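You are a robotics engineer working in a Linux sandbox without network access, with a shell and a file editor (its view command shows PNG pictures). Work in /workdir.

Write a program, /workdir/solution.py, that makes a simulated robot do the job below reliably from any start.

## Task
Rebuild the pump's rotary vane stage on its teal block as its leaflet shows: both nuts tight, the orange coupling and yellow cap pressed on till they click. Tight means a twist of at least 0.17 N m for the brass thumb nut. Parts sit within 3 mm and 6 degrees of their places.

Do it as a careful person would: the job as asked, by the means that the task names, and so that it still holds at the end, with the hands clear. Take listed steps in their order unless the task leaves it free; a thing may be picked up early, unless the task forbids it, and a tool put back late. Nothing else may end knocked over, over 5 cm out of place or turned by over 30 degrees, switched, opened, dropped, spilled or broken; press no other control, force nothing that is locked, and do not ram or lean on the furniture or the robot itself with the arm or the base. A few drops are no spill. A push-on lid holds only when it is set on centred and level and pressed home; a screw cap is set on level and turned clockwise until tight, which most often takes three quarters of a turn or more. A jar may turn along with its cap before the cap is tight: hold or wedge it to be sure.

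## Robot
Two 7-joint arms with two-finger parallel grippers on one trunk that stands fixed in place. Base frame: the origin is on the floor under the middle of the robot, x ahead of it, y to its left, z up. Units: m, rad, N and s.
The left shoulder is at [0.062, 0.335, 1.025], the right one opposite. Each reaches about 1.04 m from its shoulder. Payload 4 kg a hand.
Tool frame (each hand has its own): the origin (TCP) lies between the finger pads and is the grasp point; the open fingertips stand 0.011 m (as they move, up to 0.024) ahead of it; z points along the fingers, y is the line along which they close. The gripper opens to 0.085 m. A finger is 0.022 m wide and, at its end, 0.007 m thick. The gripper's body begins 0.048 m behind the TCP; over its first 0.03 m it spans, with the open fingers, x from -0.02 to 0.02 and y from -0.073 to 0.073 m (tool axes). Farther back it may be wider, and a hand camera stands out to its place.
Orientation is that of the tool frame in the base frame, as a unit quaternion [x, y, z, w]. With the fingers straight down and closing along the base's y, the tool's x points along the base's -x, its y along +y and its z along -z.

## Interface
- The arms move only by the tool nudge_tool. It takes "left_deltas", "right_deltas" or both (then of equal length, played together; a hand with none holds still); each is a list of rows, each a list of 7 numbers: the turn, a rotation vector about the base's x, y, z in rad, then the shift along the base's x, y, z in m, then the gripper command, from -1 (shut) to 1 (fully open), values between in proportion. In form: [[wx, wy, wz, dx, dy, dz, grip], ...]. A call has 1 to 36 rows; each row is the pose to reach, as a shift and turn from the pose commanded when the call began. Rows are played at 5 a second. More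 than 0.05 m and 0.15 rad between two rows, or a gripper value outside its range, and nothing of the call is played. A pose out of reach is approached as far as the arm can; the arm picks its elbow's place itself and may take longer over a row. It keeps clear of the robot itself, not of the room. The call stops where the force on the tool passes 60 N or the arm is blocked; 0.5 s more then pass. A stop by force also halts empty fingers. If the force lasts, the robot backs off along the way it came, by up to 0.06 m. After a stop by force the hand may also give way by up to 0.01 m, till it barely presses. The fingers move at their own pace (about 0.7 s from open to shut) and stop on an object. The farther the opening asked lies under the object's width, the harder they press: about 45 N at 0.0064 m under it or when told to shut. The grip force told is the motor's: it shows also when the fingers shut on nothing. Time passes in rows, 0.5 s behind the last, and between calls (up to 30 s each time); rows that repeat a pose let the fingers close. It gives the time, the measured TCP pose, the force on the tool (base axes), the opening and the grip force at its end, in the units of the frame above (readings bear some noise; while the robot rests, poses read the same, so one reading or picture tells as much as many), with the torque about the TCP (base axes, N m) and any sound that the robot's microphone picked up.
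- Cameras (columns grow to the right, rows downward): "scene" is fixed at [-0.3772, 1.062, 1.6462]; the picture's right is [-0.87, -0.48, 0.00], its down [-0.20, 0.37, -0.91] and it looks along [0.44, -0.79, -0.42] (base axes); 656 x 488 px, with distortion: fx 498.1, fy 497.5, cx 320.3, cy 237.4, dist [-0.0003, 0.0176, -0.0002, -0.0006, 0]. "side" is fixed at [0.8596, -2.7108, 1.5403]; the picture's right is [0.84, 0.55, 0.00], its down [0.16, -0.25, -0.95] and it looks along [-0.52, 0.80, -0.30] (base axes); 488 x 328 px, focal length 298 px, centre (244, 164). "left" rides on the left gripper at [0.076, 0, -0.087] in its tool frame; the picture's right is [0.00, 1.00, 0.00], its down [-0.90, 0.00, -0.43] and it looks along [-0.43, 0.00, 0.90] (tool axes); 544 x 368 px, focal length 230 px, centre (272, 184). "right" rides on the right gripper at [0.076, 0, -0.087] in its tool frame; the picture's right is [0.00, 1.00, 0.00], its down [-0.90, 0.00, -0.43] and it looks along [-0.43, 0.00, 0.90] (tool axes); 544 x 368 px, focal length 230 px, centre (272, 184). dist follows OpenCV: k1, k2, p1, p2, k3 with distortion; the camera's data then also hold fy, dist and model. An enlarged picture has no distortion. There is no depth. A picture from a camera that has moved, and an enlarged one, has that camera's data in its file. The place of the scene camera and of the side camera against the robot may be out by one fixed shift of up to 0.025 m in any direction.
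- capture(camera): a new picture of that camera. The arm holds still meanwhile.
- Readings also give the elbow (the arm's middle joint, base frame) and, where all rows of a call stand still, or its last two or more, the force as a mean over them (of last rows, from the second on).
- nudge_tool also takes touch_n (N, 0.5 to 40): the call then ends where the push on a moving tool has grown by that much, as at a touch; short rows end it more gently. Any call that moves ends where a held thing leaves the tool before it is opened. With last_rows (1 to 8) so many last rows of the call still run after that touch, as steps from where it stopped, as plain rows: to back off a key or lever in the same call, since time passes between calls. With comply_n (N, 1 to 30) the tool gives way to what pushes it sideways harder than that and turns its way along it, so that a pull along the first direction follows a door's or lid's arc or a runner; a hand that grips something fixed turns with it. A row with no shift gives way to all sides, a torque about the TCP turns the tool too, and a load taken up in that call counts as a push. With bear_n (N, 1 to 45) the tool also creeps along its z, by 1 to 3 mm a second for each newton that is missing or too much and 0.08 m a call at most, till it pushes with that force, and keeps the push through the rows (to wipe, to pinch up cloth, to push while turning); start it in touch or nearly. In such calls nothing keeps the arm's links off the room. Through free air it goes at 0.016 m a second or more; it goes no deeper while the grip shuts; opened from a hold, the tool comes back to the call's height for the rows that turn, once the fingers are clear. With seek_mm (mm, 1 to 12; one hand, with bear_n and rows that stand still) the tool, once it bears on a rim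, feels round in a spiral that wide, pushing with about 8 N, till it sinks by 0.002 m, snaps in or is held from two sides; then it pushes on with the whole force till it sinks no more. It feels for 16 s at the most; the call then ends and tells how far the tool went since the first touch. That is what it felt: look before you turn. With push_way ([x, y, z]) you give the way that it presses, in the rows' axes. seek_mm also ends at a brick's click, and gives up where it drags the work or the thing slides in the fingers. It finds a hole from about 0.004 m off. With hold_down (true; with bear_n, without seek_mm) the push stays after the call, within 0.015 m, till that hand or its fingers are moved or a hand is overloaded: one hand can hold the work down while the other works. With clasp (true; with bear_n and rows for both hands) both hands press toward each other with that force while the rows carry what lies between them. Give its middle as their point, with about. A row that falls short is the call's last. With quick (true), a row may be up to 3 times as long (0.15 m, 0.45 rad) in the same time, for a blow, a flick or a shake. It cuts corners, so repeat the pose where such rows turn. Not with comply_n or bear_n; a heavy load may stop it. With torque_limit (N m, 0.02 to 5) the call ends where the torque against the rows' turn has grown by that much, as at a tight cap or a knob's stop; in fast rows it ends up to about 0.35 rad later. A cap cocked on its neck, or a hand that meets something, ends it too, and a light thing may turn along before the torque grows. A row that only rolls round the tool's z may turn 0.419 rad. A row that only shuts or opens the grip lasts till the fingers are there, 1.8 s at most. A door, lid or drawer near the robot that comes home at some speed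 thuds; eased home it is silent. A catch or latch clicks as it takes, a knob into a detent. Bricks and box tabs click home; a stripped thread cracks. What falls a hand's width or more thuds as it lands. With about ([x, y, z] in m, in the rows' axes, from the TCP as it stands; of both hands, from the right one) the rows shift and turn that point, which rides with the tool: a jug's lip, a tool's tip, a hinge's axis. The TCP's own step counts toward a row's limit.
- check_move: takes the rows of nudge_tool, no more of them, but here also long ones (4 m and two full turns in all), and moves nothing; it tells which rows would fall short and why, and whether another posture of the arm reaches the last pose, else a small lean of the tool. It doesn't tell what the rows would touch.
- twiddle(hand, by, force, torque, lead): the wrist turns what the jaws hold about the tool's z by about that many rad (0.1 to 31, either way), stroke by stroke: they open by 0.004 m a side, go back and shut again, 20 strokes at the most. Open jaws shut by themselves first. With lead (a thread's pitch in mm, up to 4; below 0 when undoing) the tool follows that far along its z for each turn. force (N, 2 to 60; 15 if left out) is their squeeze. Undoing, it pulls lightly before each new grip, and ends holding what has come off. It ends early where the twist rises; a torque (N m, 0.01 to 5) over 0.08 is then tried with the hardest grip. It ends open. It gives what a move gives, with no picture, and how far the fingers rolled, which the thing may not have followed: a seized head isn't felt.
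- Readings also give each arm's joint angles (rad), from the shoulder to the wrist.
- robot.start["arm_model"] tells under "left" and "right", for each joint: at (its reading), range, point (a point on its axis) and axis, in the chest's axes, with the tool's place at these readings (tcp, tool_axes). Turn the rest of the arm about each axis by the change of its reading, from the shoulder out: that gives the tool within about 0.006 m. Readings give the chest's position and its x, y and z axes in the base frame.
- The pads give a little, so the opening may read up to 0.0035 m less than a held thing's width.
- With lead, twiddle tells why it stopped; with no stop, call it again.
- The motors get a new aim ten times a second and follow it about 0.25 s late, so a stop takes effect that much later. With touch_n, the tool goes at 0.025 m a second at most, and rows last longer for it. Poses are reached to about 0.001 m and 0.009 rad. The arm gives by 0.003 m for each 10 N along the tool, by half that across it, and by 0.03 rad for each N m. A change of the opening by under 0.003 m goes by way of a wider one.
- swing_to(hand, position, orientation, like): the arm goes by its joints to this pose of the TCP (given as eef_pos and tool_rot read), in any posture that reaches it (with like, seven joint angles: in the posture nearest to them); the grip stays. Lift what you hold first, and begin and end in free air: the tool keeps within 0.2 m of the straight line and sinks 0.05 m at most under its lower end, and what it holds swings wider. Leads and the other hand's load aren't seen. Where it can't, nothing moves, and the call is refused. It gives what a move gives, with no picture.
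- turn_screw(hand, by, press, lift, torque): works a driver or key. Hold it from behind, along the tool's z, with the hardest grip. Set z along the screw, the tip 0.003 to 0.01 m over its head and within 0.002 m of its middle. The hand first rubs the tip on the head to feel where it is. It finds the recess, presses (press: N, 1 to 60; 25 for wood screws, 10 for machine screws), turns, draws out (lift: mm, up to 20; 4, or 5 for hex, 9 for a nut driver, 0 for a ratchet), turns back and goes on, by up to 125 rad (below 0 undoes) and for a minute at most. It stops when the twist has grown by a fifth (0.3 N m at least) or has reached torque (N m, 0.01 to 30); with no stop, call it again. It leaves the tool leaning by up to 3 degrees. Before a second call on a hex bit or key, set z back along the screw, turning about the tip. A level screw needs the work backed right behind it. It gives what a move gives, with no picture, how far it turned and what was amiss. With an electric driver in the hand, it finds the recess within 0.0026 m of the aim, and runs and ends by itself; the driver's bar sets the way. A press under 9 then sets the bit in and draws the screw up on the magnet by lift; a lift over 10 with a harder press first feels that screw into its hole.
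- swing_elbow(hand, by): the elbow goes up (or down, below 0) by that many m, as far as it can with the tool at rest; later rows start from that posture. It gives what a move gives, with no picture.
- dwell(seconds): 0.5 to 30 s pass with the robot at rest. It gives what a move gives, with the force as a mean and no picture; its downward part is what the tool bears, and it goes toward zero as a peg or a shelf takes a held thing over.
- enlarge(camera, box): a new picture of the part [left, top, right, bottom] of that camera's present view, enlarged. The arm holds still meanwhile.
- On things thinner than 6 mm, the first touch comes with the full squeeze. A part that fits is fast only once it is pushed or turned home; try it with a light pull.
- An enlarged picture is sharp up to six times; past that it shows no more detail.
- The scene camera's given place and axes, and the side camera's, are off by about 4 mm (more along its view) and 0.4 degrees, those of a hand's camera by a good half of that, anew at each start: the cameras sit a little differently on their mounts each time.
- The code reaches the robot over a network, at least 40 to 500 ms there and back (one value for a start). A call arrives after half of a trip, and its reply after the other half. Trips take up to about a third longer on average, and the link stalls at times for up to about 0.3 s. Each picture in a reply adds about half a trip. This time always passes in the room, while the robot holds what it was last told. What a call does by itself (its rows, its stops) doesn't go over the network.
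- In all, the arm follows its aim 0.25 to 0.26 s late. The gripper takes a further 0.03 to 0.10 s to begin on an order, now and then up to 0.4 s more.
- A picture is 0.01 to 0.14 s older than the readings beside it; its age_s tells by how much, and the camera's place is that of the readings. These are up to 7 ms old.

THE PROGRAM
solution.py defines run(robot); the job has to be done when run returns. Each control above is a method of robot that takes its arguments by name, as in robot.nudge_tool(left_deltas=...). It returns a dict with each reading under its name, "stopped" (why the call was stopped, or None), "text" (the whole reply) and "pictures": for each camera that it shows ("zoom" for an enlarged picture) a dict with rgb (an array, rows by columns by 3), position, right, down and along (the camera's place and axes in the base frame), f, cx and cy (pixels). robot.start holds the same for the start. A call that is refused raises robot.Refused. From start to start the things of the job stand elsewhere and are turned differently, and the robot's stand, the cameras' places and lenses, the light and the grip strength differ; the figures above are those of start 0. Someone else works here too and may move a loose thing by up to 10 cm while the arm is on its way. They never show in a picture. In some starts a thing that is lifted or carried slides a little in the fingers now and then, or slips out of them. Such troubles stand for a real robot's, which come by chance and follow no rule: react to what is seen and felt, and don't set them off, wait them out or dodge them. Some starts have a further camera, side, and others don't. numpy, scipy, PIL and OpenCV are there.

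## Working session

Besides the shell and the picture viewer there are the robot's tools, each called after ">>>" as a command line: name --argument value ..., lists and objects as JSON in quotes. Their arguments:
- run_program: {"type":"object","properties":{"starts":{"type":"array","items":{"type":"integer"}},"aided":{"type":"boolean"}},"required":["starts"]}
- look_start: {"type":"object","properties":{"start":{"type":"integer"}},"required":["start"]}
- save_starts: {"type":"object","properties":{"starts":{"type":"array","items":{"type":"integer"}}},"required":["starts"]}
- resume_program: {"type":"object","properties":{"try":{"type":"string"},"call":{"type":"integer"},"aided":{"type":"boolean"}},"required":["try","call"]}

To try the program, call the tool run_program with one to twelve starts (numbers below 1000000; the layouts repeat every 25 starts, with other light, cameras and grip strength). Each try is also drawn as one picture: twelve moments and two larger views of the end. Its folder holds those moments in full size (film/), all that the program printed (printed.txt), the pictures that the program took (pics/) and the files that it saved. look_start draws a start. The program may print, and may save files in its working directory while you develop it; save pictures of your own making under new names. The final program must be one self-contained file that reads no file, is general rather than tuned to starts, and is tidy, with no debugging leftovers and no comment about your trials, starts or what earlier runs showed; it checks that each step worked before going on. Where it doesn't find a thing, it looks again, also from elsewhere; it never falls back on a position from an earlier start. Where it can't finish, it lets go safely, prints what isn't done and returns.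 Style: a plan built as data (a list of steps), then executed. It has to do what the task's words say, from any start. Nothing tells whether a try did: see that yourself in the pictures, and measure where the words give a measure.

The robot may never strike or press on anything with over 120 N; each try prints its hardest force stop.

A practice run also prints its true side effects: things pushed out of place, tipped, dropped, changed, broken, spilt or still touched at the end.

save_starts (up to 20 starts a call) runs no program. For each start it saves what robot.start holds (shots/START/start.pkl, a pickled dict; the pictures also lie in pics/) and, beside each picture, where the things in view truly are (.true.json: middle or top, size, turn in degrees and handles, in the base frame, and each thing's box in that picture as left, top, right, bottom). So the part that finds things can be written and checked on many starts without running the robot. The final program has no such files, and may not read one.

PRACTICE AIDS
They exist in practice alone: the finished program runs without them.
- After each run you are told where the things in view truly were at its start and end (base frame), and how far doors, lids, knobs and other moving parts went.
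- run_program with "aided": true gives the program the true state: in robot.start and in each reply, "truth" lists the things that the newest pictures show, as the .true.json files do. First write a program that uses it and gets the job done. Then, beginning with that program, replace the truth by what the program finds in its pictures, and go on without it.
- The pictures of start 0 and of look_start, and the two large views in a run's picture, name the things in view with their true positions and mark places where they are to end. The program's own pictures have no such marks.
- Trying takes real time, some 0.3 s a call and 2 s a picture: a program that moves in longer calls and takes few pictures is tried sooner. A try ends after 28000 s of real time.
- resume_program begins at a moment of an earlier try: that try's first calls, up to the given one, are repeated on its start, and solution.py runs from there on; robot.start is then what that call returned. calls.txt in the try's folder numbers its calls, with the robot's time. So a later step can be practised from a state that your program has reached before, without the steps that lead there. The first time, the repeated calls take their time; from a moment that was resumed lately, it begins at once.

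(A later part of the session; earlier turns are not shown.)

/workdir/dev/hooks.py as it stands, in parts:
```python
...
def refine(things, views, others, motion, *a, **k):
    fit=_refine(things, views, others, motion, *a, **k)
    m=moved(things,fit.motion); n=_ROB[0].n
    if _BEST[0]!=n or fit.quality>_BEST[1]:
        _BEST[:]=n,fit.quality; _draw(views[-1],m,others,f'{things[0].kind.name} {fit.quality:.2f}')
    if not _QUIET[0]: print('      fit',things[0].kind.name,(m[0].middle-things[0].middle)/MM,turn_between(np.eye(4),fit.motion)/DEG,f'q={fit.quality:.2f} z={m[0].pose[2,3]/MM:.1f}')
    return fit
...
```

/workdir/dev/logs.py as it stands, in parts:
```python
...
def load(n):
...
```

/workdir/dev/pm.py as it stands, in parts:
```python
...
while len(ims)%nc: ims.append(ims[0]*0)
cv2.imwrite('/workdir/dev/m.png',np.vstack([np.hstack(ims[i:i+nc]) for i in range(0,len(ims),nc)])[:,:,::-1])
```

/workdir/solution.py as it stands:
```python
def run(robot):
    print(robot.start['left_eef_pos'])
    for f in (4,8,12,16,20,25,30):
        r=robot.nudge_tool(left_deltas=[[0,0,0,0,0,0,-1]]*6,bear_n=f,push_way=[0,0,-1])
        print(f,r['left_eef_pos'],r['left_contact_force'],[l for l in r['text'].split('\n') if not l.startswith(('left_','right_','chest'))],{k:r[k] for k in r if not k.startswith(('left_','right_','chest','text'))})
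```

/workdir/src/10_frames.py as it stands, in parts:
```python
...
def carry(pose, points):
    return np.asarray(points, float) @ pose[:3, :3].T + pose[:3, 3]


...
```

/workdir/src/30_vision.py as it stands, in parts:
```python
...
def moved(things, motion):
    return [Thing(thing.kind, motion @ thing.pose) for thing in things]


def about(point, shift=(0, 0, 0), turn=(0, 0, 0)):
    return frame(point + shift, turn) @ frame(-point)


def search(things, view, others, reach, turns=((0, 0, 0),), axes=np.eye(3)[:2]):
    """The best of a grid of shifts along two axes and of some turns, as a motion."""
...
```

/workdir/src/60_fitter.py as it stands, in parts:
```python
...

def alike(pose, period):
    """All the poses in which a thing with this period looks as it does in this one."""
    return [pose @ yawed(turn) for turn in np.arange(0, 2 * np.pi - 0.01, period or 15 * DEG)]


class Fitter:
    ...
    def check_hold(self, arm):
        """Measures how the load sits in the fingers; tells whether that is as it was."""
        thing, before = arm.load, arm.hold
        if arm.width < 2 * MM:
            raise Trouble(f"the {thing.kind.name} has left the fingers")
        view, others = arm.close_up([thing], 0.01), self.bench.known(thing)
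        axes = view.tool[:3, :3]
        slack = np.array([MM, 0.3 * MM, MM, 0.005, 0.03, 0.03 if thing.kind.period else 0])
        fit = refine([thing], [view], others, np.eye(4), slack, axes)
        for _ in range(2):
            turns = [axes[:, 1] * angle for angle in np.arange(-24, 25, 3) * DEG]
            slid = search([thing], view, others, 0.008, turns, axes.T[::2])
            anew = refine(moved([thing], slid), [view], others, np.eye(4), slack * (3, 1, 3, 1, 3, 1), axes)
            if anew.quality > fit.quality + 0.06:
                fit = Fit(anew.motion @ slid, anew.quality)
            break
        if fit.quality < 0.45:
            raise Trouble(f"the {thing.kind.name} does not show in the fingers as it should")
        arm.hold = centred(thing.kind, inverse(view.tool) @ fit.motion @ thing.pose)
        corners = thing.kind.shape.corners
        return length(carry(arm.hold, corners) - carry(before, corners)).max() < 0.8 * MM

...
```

```bash
cd /workdir && python - <<'EOF'
p='/workdir/src/60_fitter.py'; s=open(p).read()
s=s.replace('''def alike(''','''def centred(kind, hold):
    """A vane lies flat between the pads, which is surer than what the picture tells of it."""
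    if kind is VANE and abs(hold[1, 1]) > 0.9:
        middle = carry(hold, kind.shape.middle)
        return about(middle, (0, -middle[1], 0), np.cross(hold[:3, 1], (0, np.sign(hold[1, 1]), 0))) @ hold
    return hold


def alike(''',1)
s=s.replace('''        for _ in range(2):
            turns = [axes[:, 1] * angle for angle in np.arange(-24, 25, 3) * DEG]
            slid = search([thing], view, others, 0.008, turns, axes.T[::2])
            anew = refine(moved([thing], slid), [view], others, np.eye(4), slack * (3, 1, 3, 1, 3, 1), axes)
            if anew.quality > fit.quality + 0.06:
                fit = Fit(anew.motion @ slid, anew.quality)
            break
''','''        slid = search([thing], view, others, 0.008, np.outer(np.arange(-24, 25, 3) * DEG, axes[:, 1]), axes.T[::2])
        anew = refine(moved([thing], slid), [view], others, np.eye(4), slack * (3, 1, 3, 1, 3, 1), axes)
        if anew.quality > fit.quality + 0.06:
            fit = Fit(anew.motion @ slid, anew.quality)
''')
open(p,'w').write(s)
EOF
cat > dev/build.sh <<'EOF'
#!/bin/bash
# build.sh [RUNFOLDER CALL]
cd /workdir; cat src/*.py dev/rec.py dev/hooks.py > solution.py
[ -n "$1" ] && echo "_REPLAY=('/workdir/runs/$1',$2)" >> solution.py
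python -m pyflakes solution.py 2>/dev/null; python -c "import runpy; runpy.run_path('solution.py')"; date
EOF
chmod +x dev/build.sh; dev/build.sh
```

```text
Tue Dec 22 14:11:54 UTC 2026
```

>>> run_program --starts '[13,4]'

```text
start 13: the program ran to its end; ended at 794 s after 362 calls; force stops 0; side effects: none; picture: runs/012_start13/film.png
truly, at the start (base frame, m): pump block middle [0.582, 0.205, 0.775], turned -93.0 degrees; pump stator middle [0.503, 0.397, 0.754], turned 109.0 degrees; slotted rotor middle [0.736, 0.135, 0.782], turned -46.0 degrees; stator cover middle [0.34, 0.226, 0.75], turned -16.0 degrees; inlet strainer middle [0.481, 0.076, 0.752], turned 29.0 degrees; exhaust poppet middle [0.629, 0.031, 0.757], turned -46.0 degrees; brass thumb nut middle [0.525, 0.047, 0.748], turned -92.0 degrees; brass thumb nut middle [0.817, 0.015, 0.748], turned 31.0 degrees; drive coupling middle [0.421, 0.278, 0.75], turned -146.0 degrees; exhaust cap middle [0.44, 0.112, 0.755], turned -117.0 degrees; rotary vane stage leaflet middle [0.752, 0.42, 0.873], turned -49.0 degrees; rotor stand middle [0.682, 0.083, 0.753], turned -46.0 degrees; funnel lid middle [0.732, -0.173, 0.753], turned -45.0 degrees
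truly, at the end (base frame, m): pump block middle [0.582, 0.205, 0.775], turned -93.0 degrees; pump stator middle [0.583, 0.205, 0.778], turned 87.0 degrees; slotted rotor middle [0.585, 0.205, 0.788], turned -93.0 degrees; pump vane middle [0.584, 0.19, 0.777], turned 87.0 degrees; pump vane middle [0.586, 0.22, 0.777], turned -92.0 degrees; stator cover middle [0.583, 0.205, 0.802], turned -93.0 degrees; inlet strainer middle [0.587, 0.295, 0.76], turned -63.0 degrees; exhaust poppet middle [0.579, 0.115, 0.776], turned -62.0 degrees; brass thumb nut middle [0.58, 0.157, 0.808], turned -83.0 degrees; brass thumb nut middle [0.585, 0.253, 0.808], turned 120.0 degrees; drive coupling middle [0.585, 0.205, 0.823], turned -163.0 degrees; exhaust cap middle [0.578, 0.115, 0.779], turned -150.0 degrees; door lever middle [0.538, 0.907, 1.021], turned to -0.0 degrees (shut 0.0, open 40.0)
truly, parts that move: door lever turns from 0 (shut) to 40 (open) degrees: -0 at the start, -0 to -0 on the way, -0 at the end

start 4: the program ran to its end; ended at 446 s after 339 calls; force stops 0; side effects: none; picture: runs/012_start4/film.png
truly, at the start (base frame, m): pump block middle [0.6, 0.044, 0.775], turned -42.0 degrees; pump stator middle [0.602, 0.186, 0.754], turned 131.0 degrees; slotted rotor middle [0.83, -0.029, 0.782], turned -61.0 degrees; pump vane middle [0.744, -0.076, 0.771], turned -61.0 degrees; pump vane middle [0.785, -0.054, 0.771], turned -61.0 degrees; stator cover middle [0.433, 0.204, 0.75], turned -139.0 degrees; inlet strainer middle [0.338, 0.115, 0.752], turned -82.0 degrees; exhaust poppet middle [0.7, -0.1, 0.757], turned -61.0 degrees; brass thumb nut middle [0.459, 0.049, 0.748], turned 47.0 degrees; brass thumb nut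 middle [0.547, -0.088, 0.748], turned 135.0 degrees; drive coupling middle [0.734, 0.061, 0.75], turned 153.0 degrees; exhaust cap middle [0.525, -0.17, 0.755], turned -95.0 degrees; funnel cup middle [0.767, -0.202, 0.774], turned -45.0 degrees; funnel lid middle [0.732, -0.315, 0.753], turned -45.0 degrees; rotor stand middle [0.765, -0.064, 0.753], turned -61.0 degrees; rotary vane stage leaflet middle [0.818, 0.221, 0.873], turned -47.0 degrees
truly, at the end (base frame, m): pump block middle [0.6, 0.044, 0.775], turned -42.0 degrees; pump stator middle [0.6, 0.044, 0.778], turned 138.0 degrees; slotted rotor middle [0.601, 0.046, 0.788], turned -43.0 degrees; stator cover middle [0.433, 0.204, 0.75], turned -139.0 degrees; inlet strainer middle [0.338, 0.115, 0.752], turned -82.0 degrees; exhaust poppet middle [0.701, -0.1, 0.757], turned -61.0 degrees; brass thumb nut middle [0.459, 0.049, 0.748], turned 47.0 degrees; brass thumb nut middle [0.547, -0.088, 0.748], turned 135.0 degrees; drive coupling middle [0.734, 0.061, 0.75], turned 153.0 degrees; exhaust cap middle [0.525, -0.17, 0.755], turned -95.0 degrees; door middle [0.334, 0.97, 0.999], turned to 0.0 degrees (shut 0.0, open 100.0)
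truly, parts that move: door turns from 0 (shut) to 100 (open) degrees: 0 at the start, 0 to 0 on the way, 0 at the end
```

```bash
cd /workdir; grep -v "  fit \|judge" runs/012_start13/dev.txt | cut -c1-170 | head -150
```

```text
[15 t28]   CAL left [-0.33 -3.    2.29] [-0.39  0.66 -0.58] [582.88 205.19 739.68] yaw -92.7 tilt 0.0
[40 t49]   CHOOSE stator ('left', 'twist -79 lean 0') 0.0s
[46 t58]       feel 6 True [0.52 0.31 0.28] [-0.6 -0.6 -0.2]
[48 t60]   TAKEN stator 0.0579 [-0.71  0.23 -0.62] yaw 0.4 tilt 0.3
[49 t62]       feel 12 True [1.   0.43 1.05] [ 0.2 -0.4 -5.2]
[53 t67]     HOLD True [0.13 0.   0.03] [0.01 0.25 0.01] q=0.95 0.0579
[57 t69]     HOLD True [ 0.01 -0.01  0.  ] [ 0.02  0.04 -0.04] q=0.94 0.0579
[59 t74]       feel 5 True [0.04 0.21 0.68] [-0.8 -0.9 -3.2]
[63 t77]   INSPECT stator [-0.21  0.26  0.25] yaw 0.1 tilt 0.4 q=0.94
[63 t77] Done: stator over the studs
[63 t77]   CHOOSE rotor ('left', 'twist 0 lean 8') 0.0s
[69 t86]       feel 6 True [-0.7   0.94 -0.11] [0.7 0.6 0. ]
[71 t87]   TAKEN rotor 0.0102 [-0.89 -0.2  -0.65] yaw -0.3 tilt 0.1
[72 t89]       feel 12 True [-0.57  0.93  0.11] [ 0.3  1.  -2.5]
[76 t94]     HOLD True [-0.08  0.03 -0.22] [ 0.03 -0.28 -0.1 ] q=0.86 0.0102
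[80 t96]     HOLD True [ 0.01 -0.03 -0.24] [ 0.05 -0.21 -0.03] q=0.85 0.0102
[82 t101]       feel 5 True [-0.28 -0.22  0.83] [-1.1 -0.7  0.4]
[86 t104]   INSPECT rotor [-0.2   0.2  -0.67] yaw -0.1 tilt 0.1 q=0.87
[86 t104] Done: rotor into the stator
[86 t104]   CHOOSE vane ('left', 'twist -22 lean 0') 0.0s
[92 t115]       feel 6 True [-0.88 -0.04 -1.34] [-0.2  0.8  0. ]
[94 t116]   TAKEN vane 0.005 [-0.18  0.    0.6 ] yaw 0.0 tilt 0.1
[95 t118]       feel 12 True [ 0.35 -0.24  0.11] [0.1 0.4 0.1]
[100 t126]     HOLD True [-0.32 -0.    0.18] [ 0.   -0.41  0.  ] q=0.82 0.005
[104 t128]     HOLD True [-0.01  0.    0.05] [-0.   0.1  0. ] q=0.68 0.005
[106 t131]       feel 5 True [-1.06 -0.33 -0.09] [ 0.5 -0.3 -0.3]
[110 t134]   INSPECT vane [-0.67 -0.05  2.85] yaw -2.3 tilt 0.0 q=0.80
[110 t134]   CHOOSE vane None 0.2s
[110 t134]   the vane sits 3 mm high and 2 degrees round
[113 t139]   INSPECT vane [ 1.01 -0.06  0.57] yaw 0.0 tilt 0.1 q=0.70
[113 t139] Done: first vane into its slot
[113 t139]   CHOOSE vane ('left', 'twist -28 lean 0') 0.0s
[119 t146]       feel 6 True [-0.01  0.24 -0.29] [ 0.5 -0.4 -0.3]
[121 t148]   TAKEN vane 0.0052 [-0.56  0.   -0.3 ] yaw 0.0 tilt 0.2
[122 t149]       feel 12 True [-0.42 -0.61  0.64] [ 0.  -0.5  0.2]
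[126 t155]     HOLD True [-0.25 -0.    0.27] [ 0.   -0.04  0.  ] q=0.91 0.0046
[130 t157]     HOLD True [ 0.01 -0.    0.04] [ 0.   0.1 -0. ] q=0.95 0.0046
[132 t160]       feel 5 True [ 0.52 -0.31  0.42] [ 0.   0.1 -0.1]
[136 t162]   INSPECT vane None q=0.50
[136 t162]   the vane does not show on its place
[139 t167]   INSPECT vane [-0.46  0.04  0.03] yaw 1.5 tilt 0.1 q=0.75
[139 t167] Done: second vane into its slot
[139 t167]   CHOOSE cover ('right', 'twist 47 lean 16') 0.2s
[151 t190]   CAL right [-1.4   0.35  3.91] [-1.23 -3.77  1.12] [583.44 203.78 740.32] yaw -92.7 tilt 0.0
[157 t201]       feel 6 True [ 0.12 -0.48 -0.34] [ 0.7 -1.1 -0.7]
[159 t202]   TAKEN cover 0.024 [ 0.21  0.14 -0.33] yaw -0.1 tilt 0.4
[160 t204]       feel 12 True [ 0.36 -0.06 -0.05] [ 1.1 -0.8 -1.1]
[164 t209]     HOLD True [0.03 0.02 0.01] [-0.06  0.22 -0.06] q=0.96 0.024
[168 t212]     HOLD True [ 0.03  0.01 -0.05] [-0.04  0.04  0.  ] q=0.97 0.024
[170 t216]       feel 5 True [0.45 0.06 0.69] [-0.3 -0.6 -1.1]
[174 t219]   INSPECT cover [-0.36  0.16 -0.61] yaw -0.0 tilt 0.1 q=0.97
[174 t219] Done: cover on, red dot to red dot
[174 t219]   CHOOSE thumb nut ('left', 'twist -29 lean 0') 0.8s
[182 t235]       feel 6 True [ 0.58 -0.26 -0.38] [-0.6 -1.   0.4]
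[184 t236]   TAKEN thumb nut 0.024 [-0.57  0.33  0.13] yaw -0.0 tilt 0.1
[185 t238]       feel 12 True [-0.2   0.24  0.51] [ 0.1 -0.1 -1. ]
[189 t243]     HOLD True [-0.38 -0.01  0.26] [ 0.01 -0.58  0.  ] q=0.93 0.024
[193 t246]     HOLD True [-0.07 -0.03  0.03] [ 0.04 -0.16  0.  ] q=0.94 0.024
[195 t248]       feel 5 True [-0.69 -0.1   0.16] [-2.  -0.7  1.6]
[196 t310]     CALL twiddle  ['fingers rolled: 16.057', 'strokes: 6'] [580.07 157.8  830.4 ] [-0.6  0.   1.2]
[197 t379]     CALL twiddle  ['fingers rolled: 15.708', 'strokes: 6'] [580.17 157.6  828.  ] [-0.3  0.   0.1]
[198 t427]     CALL twiddle  ['fingers rolled: 6.126', 'strokes: 5', 'stopped: the twist at the wrist rose to the torque asked for'] [580.77 157.   825.2 ] [ 0.2 -0.1  1.
[202 t430]   INSPECT thumb nut [ 0.13 -0.13 -0.27] yaw -0.0 tilt 0.2 q=0.90
[202 t430] Done: first nut on and tight
[202 t430]   CHOOSE thumb nut ('left', 'twist -66 lean 40') 0.1s
[208 t438]       feel 6 True [-0.1   0.16 -0.78] [0.3 0.8 0.8]
[210 t440]   TAKEN thumb nut 0.0233 [-0.24 -0.03  0.78] yaw 0.0 tilt 0.1
[211 t442]       feel 12 True [ 0.03  0.31 -0.48] [ 0.  -0.2 -1.1]
[216 t449]     HOLD True [0.02 0.   0.05] [0.   0.14 0.  ] q=0.88 0.0233
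[220 t452]     HOLD True [0.03 0.   0.03] [-0.    0.16  0.  ] q=0.86 0.0233
[222 t454]       feel 5 False [0.47 0.18 0.64] [0.6 0.8 0.5]
[226 t457]   INSPECT thumb nut [0.   0.14 5.35] yaw -0.0 tilt 0.0 q=0.73
[226 t457]   CHOOSE thumb nut ('left', 'twist 6 lean 0') 0.0s
[232 t464]       feel 6 True [0.49 0.19 0.47] [ 0.   0.4 -0.5]
[234 t465]   TAKEN thumb nut 0.024 [ 0.27 -0.27  0.2 ] yaw 0.1 tilt 0.1
[235 t527]     CALL twiddle  ['fingers rolled: 16.057', 'strokes: 6'] [584.51 253.74 830.88] [0.5 0.2 0.2]
[236 t596]     CALL twiddle  ['fingers rolled: 15.708', 'strokes: 6'] [585.31 253.34 829.68] [0.  0.  0.7]
[237 t644]     CALL twiddle  ['fingers rolled: 6.51', 'strokes: 5', 'stopped: the twist at the wrist rose to the torque asked for'] [584.81 253.64 829.08] [-0.4 -0.5 -0.2
[241 t646]   INSPECT thumb nut [ 0.08 -0.11 -0.05] yaw -0.0 tilt 0.1 q=0.90
[241 t646] Done: second nut on and tight
[241 t646]   CHOOSE coupling ('left', 'twist 7 lean 8') 0.2s
[247 t654]       feel 6 True [ 1.03 -0.4  -0.46] [ 0.7 -0.2  0. ]
[249 t656]   TAKEN coupling 0.0262 [-1.08 -0.32  0.31] yaw -0.0 tilt 0.2
[250 t658]       feel 12 True [ 0.29 -0.53 -0.1 ] [ 0.3  0.  -0.8]
[254 t663]     HOLD False [ 0.13 -0.03 -0.63] [ 0.07 -0.7   0.  ] q=0.85 0.0262
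[258 t665]     HOLD True [ 0.14 -0.02 -0.15] [ 0.07  0.02 -0.  ] q=0.87 0.0262
[260 t668]       feel 5 False [-0.71  0.37  5.19] [ 0.3 -0.2 -2.3]
[261 t669]       feel 7 False [-0.41  0.37  5.19] [-1.2  0.  -0.3]
[261 t669]   the coupling stopped 4 mm short
[262 t669]     HOLD True [ 0.   -0.01 -0.  ] [ 0.03 -0.03  0.  ] q=0.86 0.0262
[263 t671]       feel 12 True [0.52 0.38 0.26] [-1.1  0.1  0.3]
[265 t672]     HOLD True [ 0.03 -0.01 -0.03] [ 0.04  0.04 -0.  ] q=0.88 0.0262
[269 t674]     HOLD True [-0.03 -0.    0.03] [ 0.02 -0.01  0.  ] q=0.85 0.0262
[271 t677]       feel 5 False [-0.94  0.72  4.93] [ 0.6 -0.6 -0.6]
[272 t679]       feel 7 False [-0.84  0.72  4.93] [-1.4  0.  -0.5]
[273 t688]     CALL nudge_tool 10 ['the left tool went since the first touch: [-0.0019, 0.0002, -0.0038]', 'stopped in row 2 (left hand): it sank and bears again, or is h
[274 t690]     CALL nudge_tool 12 ['heard: snap'] [585.87 205.31 839.85] [-4.1  1.  13.3]
[278 t693]   INSPECT coupling [-0.07 -0.56 -0.06] yaw -0.0 tilt 0.3 q=0.79
[278 t693] Done: coupling pressed on the shaft
[278 t693]   CHOOSE strainer ('left', 'twist 87 lean 16') 1.0s
[284 t702]       feel 6 True [ 0.49 -0.23  0.27] [ 0.1 -0.1 -0.3]
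[286 t703]   TAKEN strainer 0.0275 [ 0.2  -0.19 -0.37] yaw 0.1 tilt 0.1
[287 t705]       feel 12 True [ 0.14 -0.65  0.25] [-0.3  0.6 -0.5]
[291 t712]     HOLD True [-0.09 -0.01  0.04] [ 0.01 -0.02  0.  ] q=0.81 0.0275
[295 t715]     HOLD True [ 0.02 -0.   -0.03] [ 0.    0.02 -0.  ] q=0.84 0.0275
[297 t718]       feel 5 True [-0.23  0.07  0.5 ] [-0.4  0.1  2.4]
[301 t720]   INSPECT strainer [-0.06  0.13  1.89] yaw -0.0 tilt 0.2 q=0.88
[301 t720] Done: strainer into IN
[301 t720]   CHOOSE poppet ('left', 'twist -3 lean 0') 1.1s
[307 t730]       feel 6 True [-0.63  0.09  0.05] [ 0.  -0.2 -0.4]
[309 t731]   TAKEN poppet 0.0147 [ 0.77  0.58 -0.26] yaw 0.2 tilt 0.2
[310 t733]       feel 12 True [-0.95 -0.57  0.57] [-0.8  0.6 -0.2]
[314 t738]     HOLD False [-0.63  0.03  0.57] [ 0.03 -0.6   0.  ] q=0.67 0.0147
[318 t740]     HOLD True [-0.09 -0.03  0.17] [ 0.03  0.11 -0.  ] q=0.68 0.0147
[320 t743]       feel 5 False [-0.26  0.09  7.19] [ 0.2 -0.5  0.7]
[321 t744]       feel 7 False [-0.46  0.19  6.89] [-0.2  0.8  0.5]
[321 t744]   the poppet stopped 6 mm short
[322 t744]     HOLD True [-0.17 -0.01  0.2 ] [ 0.01 -0.   -0.  ] q=0.75 0.0147
[323 t746]       feel 12 True [-0.31 -0.06  0.36] [-0.6  1.1 -1.1]
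[325 t747]     HOLD True [ 0.11  0.   -0.09] [ 0.02  0.13 -0.  ] q=0.69 0.0147
[329 t749]     HOLD True [-0.08  0.01  0.  ] [-0.01 -0.31  0.  ] q=0.68 0.0147
[331 t752]       feel 5 False [-0.67  0.8   6.43] [-0.8  0.  -0.1]
[332 t753]       feel 7 False [-0.77  0.7   6.43] [-0.6  1.   0.1]
[333 t756]     CALL nudge_tool 10 ['the left tool went since the first touch: [-0.0006, 0.0003, -0.0092]', 'stopped in row 2 (left hand): it sank and bears again, or is h
[337 t759]   INSPECT poppet [ 0.07  0.08 -1.28] yaw 0.0 tilt 0.1 q=0.97
[337 t759] Done: poppet into OUT
[337 t759]   CHOOSE cap ('left', 'twist -0 lean 0') 1.7s
[343 t768]       feel 6 True [-0.2   0.08  0.25] [0.7 0.2 0.1]
[345 t770]   TAKEN cap 0.0301 [-0.08 -0.38 -0.13] yaw 0.0 tilt 0.2
[346 t771]       feel 12 True [0.55 0.37 0.42] [0.8 0.2 0.3]
[350 t777]     HOLD True [ 0.25 -0.13 -0.12] [ 0.12  0.33 -0.  ] q=0.87 0.0301
[354 t779]     HOLD True [ 0.02 -0.02 -0.04] [ 0.07 -0.06 -0.  ] q=0.90 0.0301
[356 t783]       feel 5 True [-0.1  -0.02  0.68] [-0.2 -0.6  1. ]
[357 t785]     CALL nudge_tool 12 ['heard: snap'] [578.67 115.87 796.52] [-3.   1.5 12.1]
[361 t788]   INSPECT cap [-0.17 -0.22  0.11] yaw -0.0 tilt 0.3 q=0.93
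[361 t788] Done: cap pressed on over the poppet
[362 t794] END cpu 50.692047684
```

```bash
cd /workdir; grep -v "  fit \|judge\|feel.*True" runs/012_start4/dev.txt | cut -c1-150 | sed -n 12,60p; ls -l --time-style=full-iso runs/012_start4/dev.txt runs/012_start13/dev.txt runs/012_start4/solution.py runs/012_start13/solution.py;  ls -l --time-style=full-iso runs/012_start4/pics | sed -n '2p;$p';ls -l --time-style=full-iso runs/012_start13/pics | sed -n '2p;$p'
cat > dev/fm.py <<'EOF'
import sys,glob,cv2,numpy as np,os
# fm.py cols folder:1,2,3 folder:4,5
nc=int(sys.argv[1]); w=min(544,1632//nc); ims=[]
for a in sys.argv[2:]:
    d,idx=a.split(':'); L=None
    for i in map(int,idx.split(',')):
        f=f'/workdir/runs/{d}/fit_{i:03d}.jpg'
        if i>0 and os.path.exists(f): im=cv2.imread(f)
        else:
            from logs import *
            L=L or load(f'/workdir/runs/{d}'); im=pic(0,L[abs(i)])['rgb'][:,:,::-1].copy(); cv2.putText(im,f'c{abs(i)}',(5,20),0,0.6,(255,0,255),2)
        ims.append(cv2.resize(im,(w,w*368//544),interpolation=cv2.INTER_AREA))
while len(ims)%nc: ims.append(ims[0]*0)
cv2.imwrite('/workdir/dev/m.png',np.vstack([np.hstack(ims[i:i+nc]) for i in range(0,len(ims),nc)]))
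EOF
```

```text
[91 t139]     HOLD True [ 0.09  0.01 -0.01] [-0.01  0.1  -0.11] q=0.90 0.01
[95 t141]     HOLD True [ 0.02  0.11 -0.1 ] [-0.02 -0.07 -0.28] q=0.90 0.01
[101 t149]   INSPECT rotor [-0.55 -0.14 -0.72] yaw -1.8 tilt 0.1 q=0.90
[101 t149] Done: rotor into the stator
[101 t149]   CHOOSE vane None 0.0s
[101 t149]   CHOOSE vane ('left', 'twist -35 lean 24') 0.0s
[111 t168]   TAKEN vane 0.0051 [0.25 0.   1.32] yaw -0.0 tilt 0.1
[115 t176]     HOLD True [-0.15 -0.   -0.25] [ 0.   -0.59  0.  ] q=0.85 0.0051
[117 t180]       feel 3 False [1.74 1.28 2.77] [-0.4 -0.1 -0.1]
[119 t183]   relay
[119 t183]   CHOOSE vane ('left', 'twist -15 lean 0') 0.1s
[127 t192]   TAKEN vane 0.0051 [ 0.47 -0.   -0.17] yaw 0.0 tilt 0.2
[132 t199]     HOLD False [-0.82  0.    0.21] [-0.  -1.6  0. ] q=0.70 0.0048
[136 t202]     HOLD True [-0.12  0.    0.02] [-0.  -0.2  0. ] q=0.74 0.0048
[142 t208]   INSPECT vane [ 1.41 -0.12  0.15] yaw 0.6 tilt 0.1 q=0.80
[142 t208] Done: first vane into its slot
[142 t208]   CHOOSE vane ('left', 'twist -39 lean 24') 0.0s
[144 t212]   the vane does not show where it was
[147 t214]   INSPECT vane None q=0.49
[166 t234]   CHOOSE vane ('left', 'twist -39 lean 24') 0.0s
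[175 t250]   TAKEN vane 0.0052 [ 0.9  -0.    0.21] yaw 0.0 tilt 0.0
[177 t253]   the left hand was stopped: stopped in row 1 (left hand): the held thing left the tool; the commanded pose is now the measured one
[180 t256]   INSPECT vane None q=0.41
[199 t275]   CHOOSE vane ('left', 'twist -37 lean 24') 0.0s
[208 t292]   TAKEN vane 0.0054 [-0.84 -0.    0.19] yaw 0.0 tilt 0.1
[213 t299]     HOLD True [-0.02 -0.   -0.1 ] [-0.   -0.28  0.  ] q=0.84 0.005
[217 t302]     HOLD True [-0.05  0.    0.16] [-0.    0.17 -0.  ] q=0.89 0.005
[223 t308]   INSPECT vane [ 0.92  0.09 24.61] yaw -0.6 tilt 0.4 q=0.79
[223 t308]   CHOOSE vane ('left', 'twist -17 lean 0') 0.0s
[225 t311]   the vane does not show where it was
[228 t314]   INSPECT vane None q=0.59
[266 t355]   no vane shows from anywhere
[269 t360]   INSPECT vane None q=0.55
[294 t388]   CHOOSE vane ('left', 'twist 67 lean 0') 0.0s
[297 t395]   the vane does not show where it was
[300 t401]   INSPECT vane None q=0.57
[338 t443]   no vane shows from anywhere
[338 t443] Gave up: 6 tries did not do it
[338 t443] Not done: second vane into its slot; cover on, red dot to red dot; first nut on and tight; second nut on and tight; coupling pressed on the
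[339 t446] END cpu 54.317159099
-rw-r--r-- 1 agent agent 16766 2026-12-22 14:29:54.794893905 +0000 runs/012_start13/dev.txt
-rw-r--r-- 1 agent agent 75604 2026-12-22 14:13:01.912498435 +0000 runs/012_start13/solution.py
-rw-r--r-- 1 agent agent 14997 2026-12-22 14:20:46.885781918 +0000 runs/012_start4/dev.txt
-rw-r--r-- 1 agent agent 75604 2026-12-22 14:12:59.868111198 +0000 runs/012_start4/solution.py
-rw-r--r-- 1 agent agent    196 1970-01-01 00:00:00.000000000 +0000 000_left.json
-rw-r--r-- 1 agent agent 229029 1970-01-01 00:00:00.000000000 +0000 380_zoom.png
-rw-r--r-- 1 agent agent    191 1970-01-01 00:00:00.000000000 +0000 000_left.json
-rw-r--r-- 1 agent agent 232781 1970-01-01 00:00:00.000000000 +0000 402_zoom.png
```

```bash
cd /workdir/dev; python fm.py 4 012_start4:142,144,147,149,175,182,208,217,223,225,228,230 012_start13:110,113,136,139,301,309,314,254; grep -n "vane" ../runs/012_start4/dev.txt | grep "judge\|fit" | cut -c1-130 | head -40
```

```text
16:[26 t34]     judge vane 0.80 [742.85 -75.53 757.91] yaw 120.0 tilt 0.0
17:[27 t34]     judge vane 0.00 [741.82 -74.72 758.17] yaw 120.5 tilt 0.0
22:[34 t50]     judge vane 0.33 [713.13  65.36 740.19] yaw 72.8 tilt 0.0
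25:[40 t60]     judge vane 0.00 [740.41 -77.82 757.96] yaw 119.9 tilt 0.0
26:[41 t60]     judge vane 0.92 [782.03 -55.62 758.18] yaw 118.9 tilt 0.0
64:[105 t162]       fit vane [-0.65 -0.11  0.01] [ 0.    0.   -4.11] q=0.82 z=757.9
65:[107 t164]       fit vane [ 0.62 -0.12  0.6 ] [0.   0.   3.05] q=0.87 z=758.5
67:[111 t168]       fit vane [ 0.43 -0.08  0.03] [ 0.    0.   -0.11] q=0.79 z=758.6
74:[121 t186]       fit vane [-0.02 -0.27 -0.08] [ 0.    0.   -0.24] q=0.89 z=740.8
75:[123 t188]       fit vane [-0.17 -0.23 -0.33] [0.   0.   0.32] q=0.87 z=740.5
77:[127 t192]       fit vane [-0.3  -0.01 -0.02] [0.   0.   2.45] q=0.80 z=740.5
88:[144 t212]       fit vane [1.92 1.98 0.05] [ 0.    0.   -5.55] q=0.67 z=758.2
99:[160 t225]     judge vane 0.00 [526.79 392.5  740.23] yaw 75.5 tilt 0.0
101:[165 t234]     judge vane 0.00 [738.24 -74.92 757.25] yaw 119.1 tilt 0.0
102:[166 t234]     judge vane 0.91 [784.9  -51.97 756.96] yaw 119.1 tilt 0.0
104:[169 t244]       fit vane [-0.83 -1.   -0.22] [ 0.    0.   -0.03] q=0.97 z=756.7
105:[171 t246]       fit vane [0.15 0.   0.11] [ 0.    0.   -0.27] q=0.99 z=756.8
107:[175 t250]       fit vane [ 0.22 -0.02 -0.03] [0.  0.  0.2] q=0.72 z=756.8
120:[193 t267]     judge vane 0.46 [525.86 410.56 740.12] yaw 69.3 tilt 0.0
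122:[198 t275]     judge vane 0.00 [738.47 -74.65 757.31] yaw 118.4 tilt 0.0
123:[199 t275]     judge vane 0.92 [785.55 -52.16 756.82] yaw 120.7 tilt 0.0
125:[202 t286]       fit vane [-0.72 -1.92  0.22] [0.   0.   4.43] q=0.80 z=757.0
126:[204 t288]       fit vane [-0.26  0.55 -0.31] [ 0.    0.   -4.49] q=0.94 z=756.7
128:[208 t292]       fit vane [-0.15  0.23 -0.01] [0.   0.   0.22] q=0.88 z=756.7
138:[225 t311]       fit vane [-7.76  5.61  0.02] [0.   0.   4.45] q=0.24 z=787.7
149:[241 t323]     judge vane 0.51 [528.28 423.55 740.09] yaw 67.5 tilt 0.0
151:[246 t332]     judge vane 0.00 [738.47 -75.03 756.84] yaw 118.7 tilt 0.0
152:[247 t332]     judge vane 0.00 [782.97 -51.06 757.05] yaw 118.1 tilt 0.0
153:[248 t332]     judge vane 0.31 [1067.39 -564.62  739.72] yaw 77.5 tilt 0.0
154:[249 t332]     judge vane 0.43 [1106.4  -613.24  739.97] yaw -8.3 tilt 0.0
155:[253 t342]     judge vane 0.38 [332.48 673.3  739.87] yaw 54.3 tilt 0.0
156:[254 t342]     judge vane 0.38 [332.46 673.39 739.82] yaw 54.4 tilt 0.0
157:[255 t342]     judge vane 0.00 [978.35 333.1  740.06] yaw 21.2 tilt 0.0
158:[259 t349]     judge vane 0.00 [753.15 -76.44 757.25] yaw 121.2 tilt 0.0
159:[260 t349]     judge vane 0.00 [783.58 -43.16 757.25] yaw 118.3 tilt 0.0
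160:[261 t349]     judge vane 0.34 [724.39  38.06 740.25] yaw 169.7 tilt 0.0
161:[265 t355]     judge vane 0.00 [736.73 -67.2  756.47] yaw 112.8 tilt 0.0
162:[266 t355]     judge vane 0.00 [777.17 -45.12 756.44] yaw 118.7 tilt 0.0
170:[277 t363]     judge vane 0.34 [897.03 193.26 740.04] yaw 39.0 tilt 0.0
175:[287 t379]     judge vane 0.00 [743.81 -72.49 758.37] yaw 118.3 tilt 0.0
```

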